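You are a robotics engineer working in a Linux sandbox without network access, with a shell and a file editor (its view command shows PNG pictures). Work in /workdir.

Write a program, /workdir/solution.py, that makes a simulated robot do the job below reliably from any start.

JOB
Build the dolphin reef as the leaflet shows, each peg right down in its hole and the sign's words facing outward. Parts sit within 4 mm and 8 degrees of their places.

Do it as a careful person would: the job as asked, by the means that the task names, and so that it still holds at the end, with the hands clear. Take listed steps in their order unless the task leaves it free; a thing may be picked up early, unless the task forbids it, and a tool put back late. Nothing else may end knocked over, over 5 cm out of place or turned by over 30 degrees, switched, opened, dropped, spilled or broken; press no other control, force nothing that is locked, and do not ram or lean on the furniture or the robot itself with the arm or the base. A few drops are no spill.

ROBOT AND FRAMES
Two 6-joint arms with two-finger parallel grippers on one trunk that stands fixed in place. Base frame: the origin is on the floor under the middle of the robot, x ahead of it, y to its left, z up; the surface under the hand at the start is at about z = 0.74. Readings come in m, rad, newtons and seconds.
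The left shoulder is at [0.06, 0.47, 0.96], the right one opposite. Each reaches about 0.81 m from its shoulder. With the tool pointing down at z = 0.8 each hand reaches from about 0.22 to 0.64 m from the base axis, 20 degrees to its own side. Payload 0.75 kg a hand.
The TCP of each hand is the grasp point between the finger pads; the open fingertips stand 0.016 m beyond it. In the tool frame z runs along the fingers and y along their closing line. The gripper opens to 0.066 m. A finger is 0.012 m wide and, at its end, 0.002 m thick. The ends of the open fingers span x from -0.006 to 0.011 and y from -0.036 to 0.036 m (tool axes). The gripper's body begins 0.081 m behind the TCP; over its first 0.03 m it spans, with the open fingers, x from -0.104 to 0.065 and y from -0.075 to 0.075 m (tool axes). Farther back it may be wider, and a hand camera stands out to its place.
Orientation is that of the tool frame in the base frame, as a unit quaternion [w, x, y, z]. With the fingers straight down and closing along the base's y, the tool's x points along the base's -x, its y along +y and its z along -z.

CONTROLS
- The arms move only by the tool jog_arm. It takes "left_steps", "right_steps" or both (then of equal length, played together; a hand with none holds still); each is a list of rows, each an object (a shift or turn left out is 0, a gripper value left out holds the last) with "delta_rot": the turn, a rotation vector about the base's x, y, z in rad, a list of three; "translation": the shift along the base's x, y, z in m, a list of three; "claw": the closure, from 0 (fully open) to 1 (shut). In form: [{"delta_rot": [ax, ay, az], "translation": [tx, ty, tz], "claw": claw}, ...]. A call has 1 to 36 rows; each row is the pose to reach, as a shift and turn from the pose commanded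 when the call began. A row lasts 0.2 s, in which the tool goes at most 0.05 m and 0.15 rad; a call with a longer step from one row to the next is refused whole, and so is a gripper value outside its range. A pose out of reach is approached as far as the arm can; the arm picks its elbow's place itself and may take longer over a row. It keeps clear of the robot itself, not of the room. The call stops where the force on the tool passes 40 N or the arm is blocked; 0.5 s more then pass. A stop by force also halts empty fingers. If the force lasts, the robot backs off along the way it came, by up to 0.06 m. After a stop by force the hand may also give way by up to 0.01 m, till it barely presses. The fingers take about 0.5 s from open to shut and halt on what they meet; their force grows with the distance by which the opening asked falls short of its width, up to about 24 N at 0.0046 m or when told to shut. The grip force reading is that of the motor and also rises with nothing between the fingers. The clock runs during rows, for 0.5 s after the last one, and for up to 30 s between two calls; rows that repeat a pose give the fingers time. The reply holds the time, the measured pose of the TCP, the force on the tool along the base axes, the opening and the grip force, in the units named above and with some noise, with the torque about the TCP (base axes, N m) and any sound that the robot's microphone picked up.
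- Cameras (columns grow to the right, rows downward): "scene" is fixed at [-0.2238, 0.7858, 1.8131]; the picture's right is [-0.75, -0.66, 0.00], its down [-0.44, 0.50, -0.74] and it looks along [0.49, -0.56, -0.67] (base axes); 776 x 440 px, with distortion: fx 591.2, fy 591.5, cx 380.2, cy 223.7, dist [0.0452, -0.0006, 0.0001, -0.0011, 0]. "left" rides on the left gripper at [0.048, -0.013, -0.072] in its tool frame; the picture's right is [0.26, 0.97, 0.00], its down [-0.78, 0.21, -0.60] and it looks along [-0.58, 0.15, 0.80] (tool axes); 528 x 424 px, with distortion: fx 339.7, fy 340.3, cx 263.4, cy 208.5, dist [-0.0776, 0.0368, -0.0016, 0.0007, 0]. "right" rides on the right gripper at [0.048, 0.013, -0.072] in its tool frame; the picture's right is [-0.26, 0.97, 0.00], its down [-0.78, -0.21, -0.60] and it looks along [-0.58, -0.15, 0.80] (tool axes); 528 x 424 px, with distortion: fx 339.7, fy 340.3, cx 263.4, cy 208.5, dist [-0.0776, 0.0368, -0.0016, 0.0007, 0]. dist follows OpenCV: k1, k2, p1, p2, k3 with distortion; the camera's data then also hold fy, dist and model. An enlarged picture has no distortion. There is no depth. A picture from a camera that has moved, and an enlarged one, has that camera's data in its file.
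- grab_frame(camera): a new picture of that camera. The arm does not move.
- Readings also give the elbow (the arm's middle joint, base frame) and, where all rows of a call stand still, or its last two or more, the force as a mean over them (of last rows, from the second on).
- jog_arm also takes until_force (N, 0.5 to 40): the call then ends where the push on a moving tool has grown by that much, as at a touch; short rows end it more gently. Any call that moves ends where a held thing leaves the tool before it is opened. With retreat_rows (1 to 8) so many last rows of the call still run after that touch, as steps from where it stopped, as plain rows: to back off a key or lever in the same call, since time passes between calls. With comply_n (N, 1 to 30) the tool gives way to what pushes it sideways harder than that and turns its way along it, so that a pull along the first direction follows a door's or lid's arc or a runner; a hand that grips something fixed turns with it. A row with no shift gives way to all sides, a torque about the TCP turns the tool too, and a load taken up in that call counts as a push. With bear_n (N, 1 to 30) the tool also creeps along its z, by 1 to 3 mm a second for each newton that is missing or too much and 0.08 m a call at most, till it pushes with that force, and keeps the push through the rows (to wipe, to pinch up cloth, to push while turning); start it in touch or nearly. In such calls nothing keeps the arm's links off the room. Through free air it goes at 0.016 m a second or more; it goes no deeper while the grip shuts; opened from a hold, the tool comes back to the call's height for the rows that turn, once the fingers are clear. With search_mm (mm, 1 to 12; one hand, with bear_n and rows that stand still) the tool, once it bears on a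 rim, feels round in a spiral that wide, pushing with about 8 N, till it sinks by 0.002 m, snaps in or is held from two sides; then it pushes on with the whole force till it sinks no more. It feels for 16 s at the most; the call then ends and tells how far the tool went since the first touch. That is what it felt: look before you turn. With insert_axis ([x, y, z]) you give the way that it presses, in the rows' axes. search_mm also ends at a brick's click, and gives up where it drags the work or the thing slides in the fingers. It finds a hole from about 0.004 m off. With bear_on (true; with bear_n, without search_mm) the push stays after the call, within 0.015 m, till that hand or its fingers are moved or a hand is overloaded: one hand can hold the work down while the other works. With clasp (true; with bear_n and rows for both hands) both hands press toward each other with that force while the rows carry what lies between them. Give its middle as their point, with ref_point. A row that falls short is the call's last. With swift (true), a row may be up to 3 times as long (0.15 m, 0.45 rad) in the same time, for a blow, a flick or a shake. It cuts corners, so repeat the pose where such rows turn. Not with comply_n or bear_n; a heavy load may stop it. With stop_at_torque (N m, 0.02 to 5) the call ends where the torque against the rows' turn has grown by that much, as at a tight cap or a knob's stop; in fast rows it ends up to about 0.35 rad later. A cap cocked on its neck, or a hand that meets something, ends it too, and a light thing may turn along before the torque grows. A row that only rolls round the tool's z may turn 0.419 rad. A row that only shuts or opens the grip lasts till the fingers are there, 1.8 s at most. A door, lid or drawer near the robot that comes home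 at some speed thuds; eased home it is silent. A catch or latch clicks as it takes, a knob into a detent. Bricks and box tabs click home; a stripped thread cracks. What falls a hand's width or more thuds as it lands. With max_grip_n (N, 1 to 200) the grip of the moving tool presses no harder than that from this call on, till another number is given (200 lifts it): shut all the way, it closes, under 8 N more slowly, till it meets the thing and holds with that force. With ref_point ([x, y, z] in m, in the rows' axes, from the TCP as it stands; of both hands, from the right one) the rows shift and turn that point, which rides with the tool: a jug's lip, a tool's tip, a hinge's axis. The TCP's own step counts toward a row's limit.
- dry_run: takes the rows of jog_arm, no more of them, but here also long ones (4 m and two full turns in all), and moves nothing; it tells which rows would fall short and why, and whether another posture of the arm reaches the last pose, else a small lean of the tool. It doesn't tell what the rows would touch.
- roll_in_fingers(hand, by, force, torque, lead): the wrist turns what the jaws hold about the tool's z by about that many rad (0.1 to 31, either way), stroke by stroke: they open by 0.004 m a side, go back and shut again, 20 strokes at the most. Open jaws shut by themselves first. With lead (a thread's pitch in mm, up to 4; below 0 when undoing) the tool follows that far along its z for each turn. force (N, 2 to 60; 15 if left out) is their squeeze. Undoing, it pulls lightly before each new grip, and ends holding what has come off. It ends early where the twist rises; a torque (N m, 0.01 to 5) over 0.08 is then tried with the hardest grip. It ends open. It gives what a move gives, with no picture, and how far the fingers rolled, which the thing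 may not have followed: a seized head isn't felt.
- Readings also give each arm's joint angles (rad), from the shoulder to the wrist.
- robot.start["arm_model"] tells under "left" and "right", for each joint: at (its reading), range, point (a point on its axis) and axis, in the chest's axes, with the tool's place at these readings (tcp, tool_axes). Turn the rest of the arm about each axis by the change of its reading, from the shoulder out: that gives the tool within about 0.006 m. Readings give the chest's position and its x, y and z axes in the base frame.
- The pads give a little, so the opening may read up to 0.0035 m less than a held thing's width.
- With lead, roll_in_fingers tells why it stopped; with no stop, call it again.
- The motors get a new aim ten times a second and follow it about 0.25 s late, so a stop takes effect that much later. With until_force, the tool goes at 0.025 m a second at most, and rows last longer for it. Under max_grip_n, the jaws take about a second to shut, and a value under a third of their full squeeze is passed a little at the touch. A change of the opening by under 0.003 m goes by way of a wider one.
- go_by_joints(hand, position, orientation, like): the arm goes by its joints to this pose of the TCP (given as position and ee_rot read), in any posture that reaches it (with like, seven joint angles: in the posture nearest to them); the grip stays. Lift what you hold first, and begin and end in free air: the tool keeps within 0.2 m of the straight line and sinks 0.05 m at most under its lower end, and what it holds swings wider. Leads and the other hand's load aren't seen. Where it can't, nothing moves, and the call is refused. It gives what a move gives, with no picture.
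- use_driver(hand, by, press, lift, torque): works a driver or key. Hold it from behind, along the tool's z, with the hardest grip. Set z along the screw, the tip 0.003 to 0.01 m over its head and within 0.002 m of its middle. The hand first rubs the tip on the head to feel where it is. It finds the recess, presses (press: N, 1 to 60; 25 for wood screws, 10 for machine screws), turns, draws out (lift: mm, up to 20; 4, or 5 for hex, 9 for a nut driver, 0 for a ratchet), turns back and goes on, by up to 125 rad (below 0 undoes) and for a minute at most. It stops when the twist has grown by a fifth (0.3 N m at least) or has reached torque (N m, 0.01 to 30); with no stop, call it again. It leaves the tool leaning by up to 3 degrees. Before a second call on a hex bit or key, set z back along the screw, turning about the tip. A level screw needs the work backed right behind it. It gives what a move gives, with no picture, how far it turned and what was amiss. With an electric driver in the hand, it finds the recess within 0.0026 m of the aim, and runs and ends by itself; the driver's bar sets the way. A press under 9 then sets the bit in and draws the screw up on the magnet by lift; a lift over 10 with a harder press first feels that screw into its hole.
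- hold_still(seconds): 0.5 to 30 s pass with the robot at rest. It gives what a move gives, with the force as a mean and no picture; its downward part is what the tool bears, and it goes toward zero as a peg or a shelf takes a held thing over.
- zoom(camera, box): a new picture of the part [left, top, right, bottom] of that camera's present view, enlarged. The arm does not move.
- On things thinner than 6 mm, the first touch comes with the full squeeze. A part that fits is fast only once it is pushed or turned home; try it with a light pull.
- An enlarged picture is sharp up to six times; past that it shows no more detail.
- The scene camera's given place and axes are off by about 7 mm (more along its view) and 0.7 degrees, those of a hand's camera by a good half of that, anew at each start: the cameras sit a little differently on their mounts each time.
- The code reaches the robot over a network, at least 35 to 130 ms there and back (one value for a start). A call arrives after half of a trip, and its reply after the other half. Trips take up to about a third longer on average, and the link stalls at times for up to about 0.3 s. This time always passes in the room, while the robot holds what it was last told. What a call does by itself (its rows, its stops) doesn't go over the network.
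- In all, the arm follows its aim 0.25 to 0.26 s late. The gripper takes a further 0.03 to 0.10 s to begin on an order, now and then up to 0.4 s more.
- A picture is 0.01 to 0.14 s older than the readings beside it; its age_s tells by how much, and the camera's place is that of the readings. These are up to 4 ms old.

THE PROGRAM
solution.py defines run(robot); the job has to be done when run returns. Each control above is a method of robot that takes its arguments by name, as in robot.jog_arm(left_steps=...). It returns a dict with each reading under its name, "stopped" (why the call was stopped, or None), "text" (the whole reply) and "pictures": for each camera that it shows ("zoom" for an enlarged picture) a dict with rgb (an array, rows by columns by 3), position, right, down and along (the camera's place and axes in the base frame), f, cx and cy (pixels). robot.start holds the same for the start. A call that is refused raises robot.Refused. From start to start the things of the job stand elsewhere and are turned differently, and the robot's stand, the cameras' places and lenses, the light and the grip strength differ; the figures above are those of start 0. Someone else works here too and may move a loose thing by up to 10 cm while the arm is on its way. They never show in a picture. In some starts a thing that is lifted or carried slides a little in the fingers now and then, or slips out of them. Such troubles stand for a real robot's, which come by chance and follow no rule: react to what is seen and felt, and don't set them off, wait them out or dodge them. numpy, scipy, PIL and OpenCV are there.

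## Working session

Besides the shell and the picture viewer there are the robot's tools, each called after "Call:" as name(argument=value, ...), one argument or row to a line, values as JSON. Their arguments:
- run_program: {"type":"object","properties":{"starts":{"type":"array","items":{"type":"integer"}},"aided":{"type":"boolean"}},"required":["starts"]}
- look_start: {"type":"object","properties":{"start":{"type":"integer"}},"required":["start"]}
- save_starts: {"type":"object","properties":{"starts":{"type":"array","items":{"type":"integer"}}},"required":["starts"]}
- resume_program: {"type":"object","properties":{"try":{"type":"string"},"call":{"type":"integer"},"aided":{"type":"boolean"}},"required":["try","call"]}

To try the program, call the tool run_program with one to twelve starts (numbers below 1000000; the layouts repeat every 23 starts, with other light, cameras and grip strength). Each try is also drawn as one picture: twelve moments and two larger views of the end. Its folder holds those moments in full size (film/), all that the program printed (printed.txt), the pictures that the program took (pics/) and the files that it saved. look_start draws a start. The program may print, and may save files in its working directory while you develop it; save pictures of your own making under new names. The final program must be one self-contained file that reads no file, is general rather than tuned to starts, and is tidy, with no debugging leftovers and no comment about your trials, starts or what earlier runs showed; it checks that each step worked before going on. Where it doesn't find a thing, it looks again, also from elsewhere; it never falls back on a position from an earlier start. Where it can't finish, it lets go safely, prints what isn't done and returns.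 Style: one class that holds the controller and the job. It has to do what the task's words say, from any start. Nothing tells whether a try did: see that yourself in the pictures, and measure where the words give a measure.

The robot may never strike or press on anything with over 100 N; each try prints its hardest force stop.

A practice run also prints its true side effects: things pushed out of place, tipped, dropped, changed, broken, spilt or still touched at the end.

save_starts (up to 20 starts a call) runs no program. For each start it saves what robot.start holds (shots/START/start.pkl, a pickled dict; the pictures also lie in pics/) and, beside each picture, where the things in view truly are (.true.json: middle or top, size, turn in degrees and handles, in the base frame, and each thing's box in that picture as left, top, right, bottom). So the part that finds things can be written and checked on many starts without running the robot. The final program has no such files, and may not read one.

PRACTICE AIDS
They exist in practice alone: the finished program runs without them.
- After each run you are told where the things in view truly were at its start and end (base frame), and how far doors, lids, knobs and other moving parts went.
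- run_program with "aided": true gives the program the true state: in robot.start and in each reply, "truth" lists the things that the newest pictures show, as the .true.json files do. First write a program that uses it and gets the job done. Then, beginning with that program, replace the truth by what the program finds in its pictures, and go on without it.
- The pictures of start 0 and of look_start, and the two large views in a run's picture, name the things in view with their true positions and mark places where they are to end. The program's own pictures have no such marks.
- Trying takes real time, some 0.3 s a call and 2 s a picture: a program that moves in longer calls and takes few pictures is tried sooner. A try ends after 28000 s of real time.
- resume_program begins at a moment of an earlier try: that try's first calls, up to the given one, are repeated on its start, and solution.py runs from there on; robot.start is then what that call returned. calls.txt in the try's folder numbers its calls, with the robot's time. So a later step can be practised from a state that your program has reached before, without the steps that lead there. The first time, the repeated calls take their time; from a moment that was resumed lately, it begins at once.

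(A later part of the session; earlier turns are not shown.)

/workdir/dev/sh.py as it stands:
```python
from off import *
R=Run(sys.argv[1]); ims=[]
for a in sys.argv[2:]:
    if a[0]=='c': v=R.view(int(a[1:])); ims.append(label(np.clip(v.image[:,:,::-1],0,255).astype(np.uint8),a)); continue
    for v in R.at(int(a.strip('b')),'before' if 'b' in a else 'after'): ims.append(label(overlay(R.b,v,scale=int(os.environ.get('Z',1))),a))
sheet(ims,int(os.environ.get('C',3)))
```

```bash
cd /workdir; cut -c1-260 runs/013_start0/dev.txt; cat dev/data.py
```

```text
[3 12s] ('left', 0.11, -22)
[5 15s]   fit#0 left camera left finger -1 0.76 [-1.9 -0.8  0.1  0.3  0.1 -0.1]; left finger +1 0.71 [-1.8 -0.8  0.4  0.3  0.1 -0.1] 0.1s
[5 15s]   fit#1 left camera  0.0s
[5 15s]   identify#2 [52. -8. 76.] True base 0.71 base 0.71 base 0.68 0.3s
[5 15s]   identify#3 [55.2 30.  76. ] True coral board 0.66 coral board 0.66 coral board 0.66 coral board 0.66 0.3s
[5 15s]   identify#4 [ 58.  -31.6  76. ] False dolphin board 0.29 dolphin board 0.03 0.2s
[5 15s]   identify#5 [ 64.4 -45.6  76. ] False dolphin board 0.17 dolphin board 0.12 dolphin board 0.11 dolphin board 0.06 0.3s
[5 15s]   identify#6 [ 85.6 -56.8  76. ] False dolphin board 0.5s
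[6 15s]   fit#7 left camera coral board 0.83 [ 0.4 -0.6  0.6 -0.1  0.  -0. ]; orange coral 0.73 [ 0.2 -0.5  0.8 -0.2 -0.  -0.1]; pink coral 0.58  0.1s
[6 15s]   board orange coral 0.73 pink coral 0.57
[7 15s]   identify#8 [ 62.  -40.8  76. ] False turtle 0.20 turtle 0.19 turtle 0.17 turtle 0.14 1.0s
[8 15s]   identify#9 [ 67.2 -49.2  76. ] False turtle 0.18 turtle 0.18 turtle 0.17 turtle 0.16 1.0s
[9 15s]   identify#10 [ 59.6 -36.4  76. ] False turtle 0.20 turtle 0.17 turtle 0.17 turtle 0.15 0.8s
[9 15s] ('left', 0.26, 0)
[11 23s]   fit#11 left camera left finger -1 0.79 [ 0.   0.  -0.1  0.1  0.   0. ]; left finger +1 0.69 [-0.   0.   0.   0.1  0.   0. ] 0.0s
[11 23s]   fit#12 left camera pink coral 0.39 [-1.4  4.5 -1.7 -0.1  0.3  0. ]; orange coral 0.60 [-1.4  4.6 -1.2 -0.   0.3 -0. ]; base 0.80 ; coral board 0.77  0.1s
[12 23s]   identify#13 [69.2 42.  76. ] True short wave 0.76 1.3s
[13 23s]   identify#14 [55.2 39.2 76. ] False medium wave 0.25 medium wave 0.23 medium wave 0.15 medium wave 0.08 1.1s
[14 23s]   identify#15 [69.6 22.  76. ] True medium wave 0.81 medium wave 0.81 medium wave 0.80 medium wave 0.79 1.1s
[15 23s]   identify#16 [37.2 41.2 76. ] True seaweed 0.78 seaweed 0.78 seaweed 0.74 seaweed 0.74 0.4s
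[16 23s]   identify#17 [44.8 56.8 76. ] False turtle 0.16 turtle 0.14 turtle 0.14 turtle 0.12 1.0s
[17 23s]   identify#18 [48.8  8.8 76. ] False turtle 0.15 turtle 0.15 turtle 0.15 turtle 0.14 1.0s
[18 23s]   identify#19 [44.4 49.2 76. ] False turtle 0.18 turtle 0.16 turtle 0.16 turtle 0.16 0.9s
[18 23s] ('left', 0.43, -3)
[20 34s]   fit#20 left camera left finger -1 0.77 [ 0. -0. -0.  0.  0.  0.]; left finger +1 0.60 [-0. -0.  0.  0.  0.  0.] 0.0s
[20 34s]   fit#21 left camera seaweed 0.57 [-0.6 -1.8 -0.4 -0.   0.1 -0. ]; orange coral 0.53 [-0.3 -1.  -0.5 -0.   0.1 -0. ]; short wave 0.51 ; medium wave 0.50 ; coral board 0.74  0.1s
[20 34s]   identify#22 [61.6 54.  76. ] False dolphin board 0.10 dolphin board 0.10 dolphin board 0.07 dolphin board 0.05 0.4s
[20 34s]   identify#23 [85.6 54.8 76. ] False dolphin board 0.08 0.1s
[21 34s]   identify#24 [54.4 40.8 76. ] False tall wave 0.30 0.5s
[22 34s]   identify#25 [57.6 49.2 76. ] False tall wave 0.29 tall wave 0.27 tall wave 0.19 tall wave 0.15 0.7s
[23 34s]   identify#26 [80.  51.6 76. ] False turtle 0.22 turtle 0.20 turtle 0.19 turtle 0.18 0.9s
[24 34s]   identify#27 [56.4 54.  76. ] False turtle 0.27 turtle 0.25 turtle 0.21 turtle 0.18 0.8s
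[25 34s]   identify#28 [44.4 24.  76. ] False turtle 0.14 turtle 0.13 turtle 0.12 turtle 0.11 0.9s
[25 34s] ('right', -0.44, 2)
[27 42s]   fit#29 right camera right finger -1 0.83 [-0.3  0.  -4.8  0.2  0.1 -0.4]; right finger +1 0.68 [ 0.2  0.1 -4.5  0.2  0.1 -0.4] 0.1s
[27 42s]   fit#30 right camera base 0.61 [ 34.2   2.9 -11.8  -0.6  -1.2  -3.7] 0.1s
[27 42s]   identify#31 [ 44.8 -40.4  76. ] False dolphin board 0.38 dolphin board 0.38 dolphin board 0.37 dolphin board 0.37 0.2s
[27 42s]   identify#32 [ 58.8 -46.8  76. ] False dolphin board 0.38 dolphin board 0.38 dolphin board 0.38 dolphin board 0.37 0.3s
[27 42s]   identify#33 [ 57.2 -31.2  76. ] False dolphin board 0.38 dolphin board 0.38 dolphin board 0.38 dolphin board 0.37 0.2s
[28 42s]   identify#34 [ 50.4 -35.2  76. ] False turtle 0.18 turtle 0.13 turtle 0.11 turtle 0.11 1.0s
[29 42s]   identify#35 [ 58.8 -40.4  76. ] False turtle 0.19 turtle 0.18 turtle 0.17 turtle 0.16 1.0s
[30 42s]   identify#36 [ 49.6 -48.4  76. ] False turtle 0.15 turtle 0.14 turtle 0.14 turtle 0.12 1.1s
[30 42s] ('right', -0.29, 0)
[32 50s]   fit#37 right camera right finger -1 0.78 [-0. -0. -0. -0.  0. -0.]; right finger +1 0.70 [ 0.  0. -0. -0.  0. -0.] 0.0s
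[32 50s]   fit#38 right camera base 0.69 [ 0.3 -5.3  2.2  0.1  0.2 -0.2] 0.2s
[32 50s]   identify#39 [ 44. -38.  76.] False dolphin board 0.41 dolphin board 0.41 dolphin board 0.41 dolphin board 0.41 0.4s
[32 50s]   identify#40 [ 58.8 -42.4  76. ] False dolphin board 0.41 dolphin board 0.41 dolphin board 0.41 dolphin board 0.41 0.3s
[32 50s]   identify#41 [ 34.8 -50.4  76. ] False dolphin board 0.41 dolphin board 0.41 dolphin board 0.41 dolphin board 0.40 0.3s
[33 50s]   identify#42 [ 58.  -41.2  76. ] False turtle 0.18 turtle 0.17 turtle 0.16 turtle 0.15 1.0s
[34 50s]   identify#43 [ 50.  -35.6  76. ] False turtle 0.14 turtle 0.13 turtle 0.11 turtle 0.11 1.0s
[35 50s]   identify#44 [ 55.6 -45.6  76. ] False turtle 0.19 turtle 0.18 turtle 0.18 turtle 0.17 1.0s
[35 50s] ('right', -0.12, 10)
[37 57s]   fit#45 right camera right finger -1 0.76 [ 0. -0. -0. -0.  0. -0.]; right finger +1 0.71 [ 0.  0. -0. -0.  0. -0.] 0.0s
[37 57s]   fit#46 right camera medium wave 0.40 [-1.9 -1.7 -1.7  0.1 -0.1  0.1]; base 0.68 [-1.1 -1.2 -1.7  0.1 -0.   0.1]; coral board 0.71  0.1s
[37 57s]   identify#47 [ 43.2 -36.8  76. ] False dolphin board 0.22 dolphin board 0.22 dolphin board 0.21 dolphin board 0.21 0.3s
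[37 57s]   identify#48 [85.6 47.2 76. ] False dolphin board 0.1s
[37 57s]   identify#49 [ 56.4 -44.8  76. ] False dolphin board 0.22 dolphin board 0.22 dolphin board 0.22 dolphin board 0.21 0.2s
[38 57s]   identify#50 [ 49.2 -37.2  76. ] False turtle 0.13 turtle 0.10 turtle 0.10 turtle 0.09 0.9s
[39 57s]   identify#51 [ 31.2 -12.   76. ] True turtle 0.62 turtle 0.52 turtle 0.42 turtle 0.35 0.9s
[39 57s] seaweed [5.7 3.1 0.3] yaw -1 tilt 0/0; pink coral [5.5 2.5 0. ] yaw -1 tilt 0/0; orange coral [6.3 2.6 0.4] yaw -1 tilt 0/0; short wave [ 8.3  0.9 -0.9] yaw -0 tilt 0/90; medium wave [ 6.5 -0.6  0.5] yaw -1 tilt 0/0; tall wave MISSING; sign MISSING; s
import pickle,glob,json,os,numpy as np,cv2
def load(run):
    if not run.startswith('runs') and not run.startswith('/'): run='runs/'+run
    log=pickle.load(open(run+'/log.pkl','rb'))
    fs=[f for f in sorted(glob.glob(run+'/pics/*.png'),key=lambda f:int(os.path.basename(f).split('_')[0])) if not os.path.basename(f).startswith('000')]
    k=0
    for c,p in log[0][2]['pictures'].items(): p['file']=f'{run}/pics/000_{c}.png'
    for n,kw,r in log[1:]:
        for c,p in r['pictures'].items():
            p['file']=fs[k] if k<len(fs) else None; k+=1
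    return log
def pic(log,i,c=None):
    P=log[i][2]['pictures']; p=dict(P[c] if c else list(P.values())[0])
    p['rgb']=cv2.imread(p['file'])[:,:,::-1].copy(); return p
```

```bash
cd /workdir && ./py dev/sh.py 013_start0 3 12 21 30 38 46 14 24 25
```

```text
(no output)
```

View /workdir/tmp/m.png

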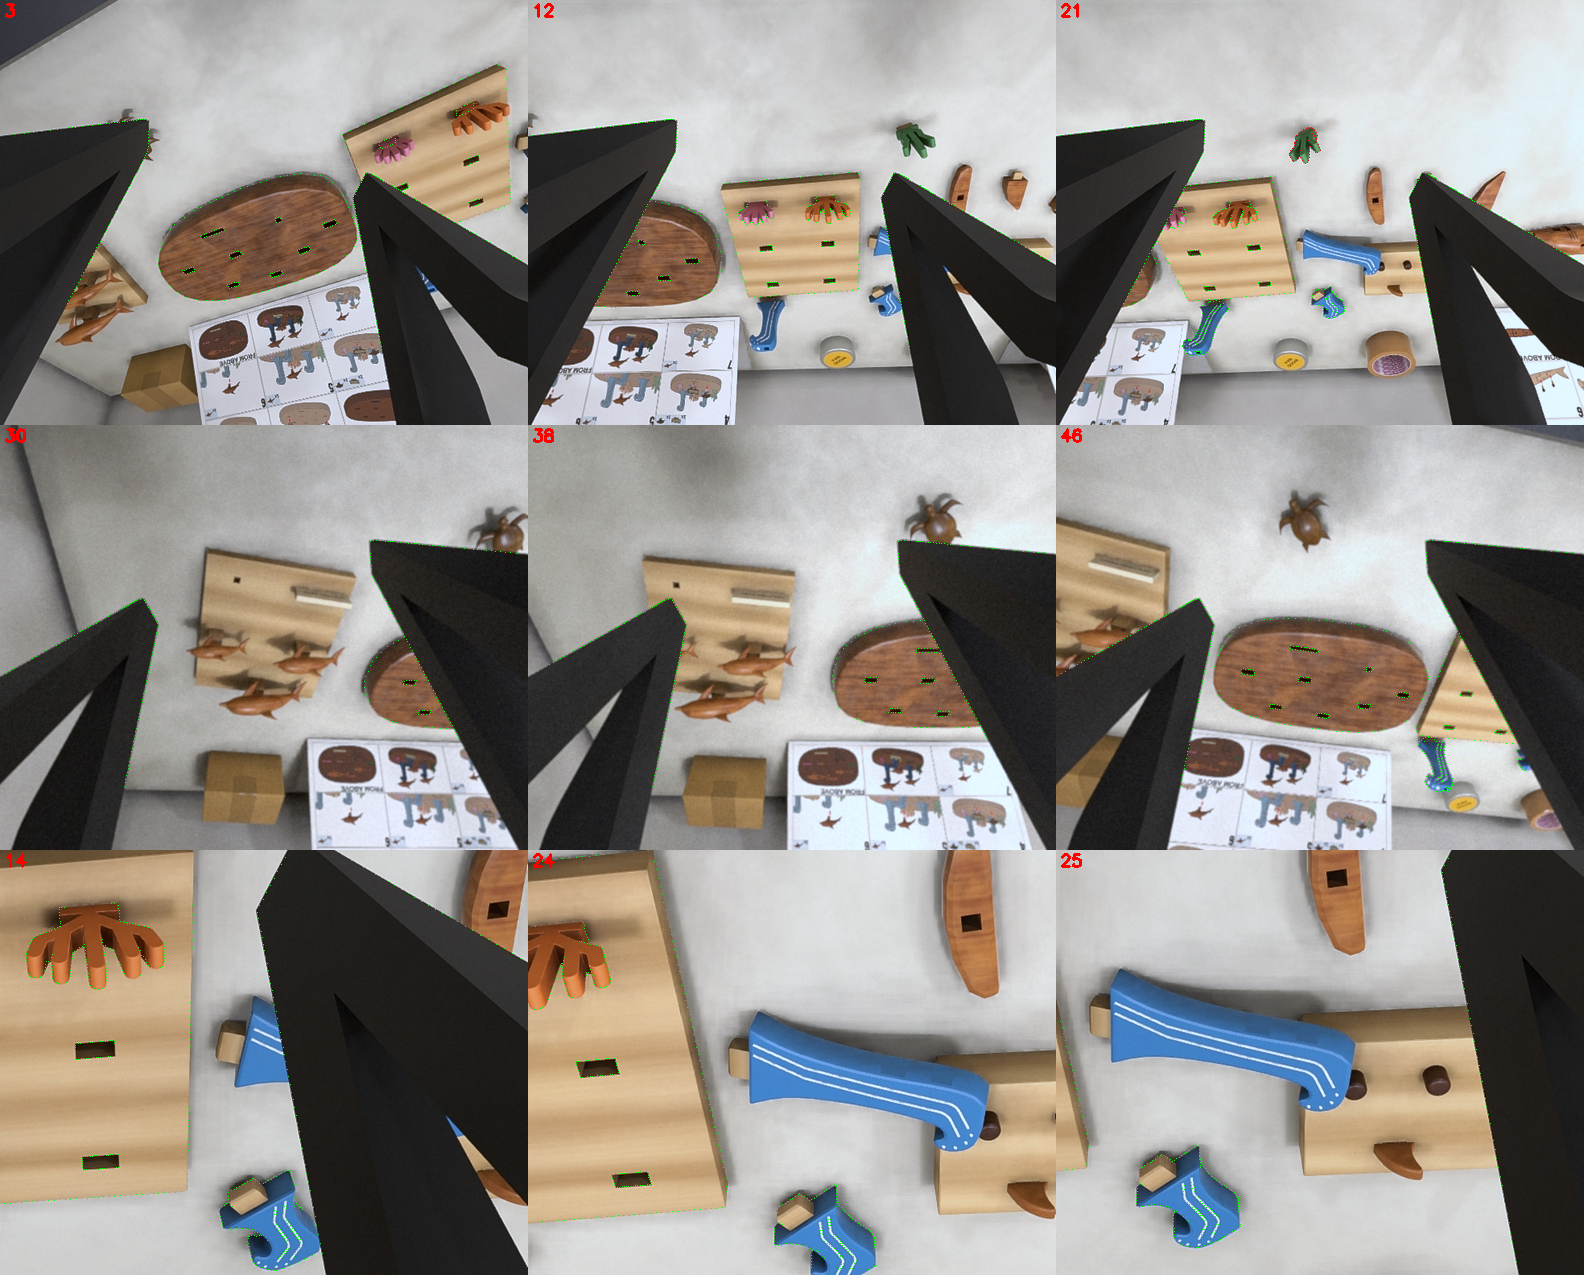

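```bash
cd /workdir && grep -h "identify\|board " runs/013_start3/dev.txt runs/013_start11/dev.txt | grep -v "fit#"| cut -c1-200
```

```text
[5 15s]   identify#2 [51.2 -6.8 76. ] True base 0.69 base 0.69 base 0.69 0.2s
[5 15s]   identify#3 [53.2 32.  76. ] True coral board 0.65 coral board 0.65 coral board 0.65 coral board 0.65 0.3s
[5 15s]   identify#4 [ 59.2 -27.6  76. ] False dolphin board 0.18 dolphin board 0.15 dolphin board 0.08 dolphin board 0.08 0.3s
[5 15s]   identify#5 [ 65.6 -41.6  76. ] False dolphin board 0.19 dolphin board 0.17 dolphin board 0.08 dolphin board 0.08 0.3s
[5 15s]   identify#6 [ 74.4 -25.2  76. ] False dolphin board 0.10 dolphin board 0.07 dolphin board 0.06 dolphin board 0.04 0.2s
[6 15s]   board orange coral 0.61 pink coral 0.57
[7 15s]   identify#8 [ 64.8 -34.8  76. ] False turtle 0.16 turtle 0.15 turtle 0.14 turtle 0.13 1.2s
[8 15s]   identify#9 [ 74.  -25.6  76. ] True turtle 0.72 0.7s
[11 22s]   identify#12 [74.  32.8 76. ] True short wave 0.73 short wave 0.73 1.4s
[12 22s]   identify#13 [66.  46.8 76. ] False medium wave 0.31 medium wave 0.29 medium wave 0.17 medium wave 0.10 1.0s
[13 22s]   identify#14 [66.  20.8 76. ] True medium wave 0.72 tall wave 0.39 tall wave 0.37 tall wave 0.28 1.1s
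[15 28s]   identify#17 [60.  61.6 76. ] False dolphin board 0.13 dolphin board 0.13 dolphin board 0.13 dolphin board 0.12 0.3s
[15 28s]   identify#18 [85.6 61.6 76. ] False dolphin board 0.09 0.2s
[16 28s]   identify#19 [67.6 55.6 76. ] False tall wave 0.31 tall wave 0.19 tall wave 0.08 tall wave 0.06 0.8s
[17 28s]   identify#20 [66. 46. 76.] False tall wave 0.27 tall wave 0.14 tall wave 0.09 tall wave 0.08 0.8s
[18 28s]   identify#21 [61.2 47.6 76. ] True seaweed 0.69 seaweed 0.69 seaweed 0.66 seaweed 0.66 0.6s
[20 34s]   identify#24 [ 50.  -36.8  76. ] True dolphin board 0.45 dolphin board 0.45 dolphin board 0.45 dolphin board 0.45 0.3s
[21 34s]   board sign 0.44 large dolphin 0.62 medium dolphin 0.61 small dolphin 0.55
[25 40s] seaweed [4.6 5.9 0.3] yaw -1 tilt 0/0; pink coral [ 5.   4.6 -0. ] yaw -0 tilt 0/0; orange coral [4.5 4.9 0.3] yaw -0 tilt 0/0; short wave [5.9 5.9 0.5] yaw 1 tilt 0/0; medium wave [1.2 4.6 9
[5 15s]   identify#2 [ 60.  -11.6  76. ] True base 0.72 base 0.71 base 0.71 base 0.71 0.3s
[5 15s]   identify#3 [ 49.2 -32.4  76. ] False dolphin board 0.35 coral board 0.32 coral board 0.32 dolphin board 0.24 0.4s
[5 15s]   identify#4 [46.  26.8 76. ] True coral board 0.51 coral board 0.51 coral board 0.51 coral board 0.49 0.4s
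[5 15s]   identify#5 [ 54.4 -47.2  76. ] False dolphin board 0.32 dolphin board 0.25 dolphin board 0.16 dolphin board 0.07 0.3s
[5 15s]   identify#6 [ 76.4 -60.8  76. ] False dolphin board 0.3s
[6 15s]   board orange coral 0.76 pink coral 0.56
[7 15s]   identify#8 [37.2  6.  76. ] True seaweed 0.73 seaweed 0.73 seaweed 0.73 seaweed 0.72 0.6s
[8 15s]   identify#9 [ 55.2 -40.4  76. ] False turtle 0.18 turtle 0.17 turtle 0.17 turtle 0.15 1.0s
[9 15s]   identify#10 [ 46.4 -35.2  76. ] False turtle 0.14 turtle 0.13 turtle 0.11 turtle 0.11 1.0s
[10 15s]   identify#11 [ 60.4 -48.4  76. ] False turtle 0.19 turtle 0.16 turtle 0.14 turtle 0.14 1.2s
[12 25s]   identify#14 [85.6 45.6 76. ] False dolphin board 0.1s
[13 25s]   identify#15 [79.6 26.  76. ] True short wave 0.77 short wave 0.77 short wave 0.26 short wave 0.26 1.6s
[14 25s]   identify#16 [63.2 22.  76. ] True medium wave 0.77 0.9s
[15 25s]   identify#17 [48.4 37.6 76. ] False tall wave 0.28 tall wave 0.16 tall wave 0.12 tall wave 0.01 0.7s
[16 25s]   identify#18 [47.6  7.6 76. ] False turtle 0.18 turtle 0.16 turtle 0.15 turtle 0.14 1.0s
[17 25s]   identify#19 [44.4 54.4 76. ] False turtle 0.14 turtle 0.14 turtle 0.13 turtle 0.12 1.0s
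[18 25s]   identify#20 [52.4  9.2 76. ] False turtle 0.12 turtle 0.08 0.8s
[20 35s]   identify#23 [60.  51.2 76. ] False dolphin board 0.07 dolphin board 0.06 dolphin board 0.06 dolphin board 0.05 0.3s
[20 35s]   identify#24 [85.6 50.8 76. ] False dolphin board 0.1s
[21 35s]   identify#25 [58.4 38.8 76. ] False tall wave 0.28 tall wave 0.26 tall wave 0.25 tall wave 0.21 0.8s
[22 35s]   identify#26 [49.2 39.2 76. ] True tall wave 0.83 tall wave 0.83 0.4s
[23 35s]   identify#27 [79.2 48.  76. ] False turtle 0.22 turtle 0.18 turtle 0.15 0.7s
[24 35s]   identify#28 [55.2 52.8 76. ] False turtle 0.27 turtle 0.24 turtle 0.19 turtle 0.19 0.7s
[25 35s]   identify#29 [79.2 53.2 76. ] False turtle 0.19 turtle 0.18 0.7s
[27 43s]   identify#32 [ 42.4 -39.2  76. ] False dolphin board 0.42 dolphin board 0.42 dolphin board 0.42 dolphin board 0.41 0.2s
[27 43s]   identify#33 [ 56.8 -44.8  76. ] False dolphin board 0.42 dolphin board 0.42 dolphin board 0.42 dolphin board 0.42 0.2s
[27 43s]   identify#34 [ 54.4 -29.2  76. ] False dolphin board 0.42 dolphin board 0.42 dolphin board 0.42 dolphin board 0.42 0.2s
[28 43s]   identify#35 [ 47.2 -33.6  76. ] False turtle 0.14 turtle 0.13 turtle 0.12 turtle 0.12 1.0s
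[29 43s]   identify#36 [ 47.6 -46.8  76. ] False turtle 0.18 turtle 0.15 turtle 0.14 turtle 0.14 0.8s
[30 43s]   identify#37 [ 55.6 -37.6  76. ] False turtle 0.19 turtle 0.18 turtle 0.17 turtle 0.15 0.9s
[32 50s]   identify#40 [ 41.2 -35.6  76. ] True dolphin board 0.48 dolphin board 0.48 dolphin board 0.47 0.2s
[33 50s]   board sign 0.44 large dolphin 0.63 medium dolphin 0.59 small dolphin 0.00
[34 50s]   identify#42 [ 54.  -36.8  76. ] False turtle 0.08 turtle 0.07 turtle 0.07 turtle 0.06 1.1s
[35 50s]   identify#43 [ 52.  -41.6  76. ] False turtle 0.22 turtle 0.19 turtle 0.13 turtle 0.13 1.1s
[36 50s]   identify#44 [ 34.8 -51.6  76. ] True turtle 0.60 0.7s
[39 57s]   board small dolphin 0.28
[39 57s] small dolphin MISSING; dolphin board [-5.3 -2.9  0. ] yaw -0 tilt 0/0
```

```bash
cd /workdir && ./py dev/sh.py 013_start3 11 16 14 13 19 25 && cp tmp/m.png tmp/m2.png && ./py dev/sh.py 013_start11 13 17 26 40 41 44
```

```text
(no output)
```

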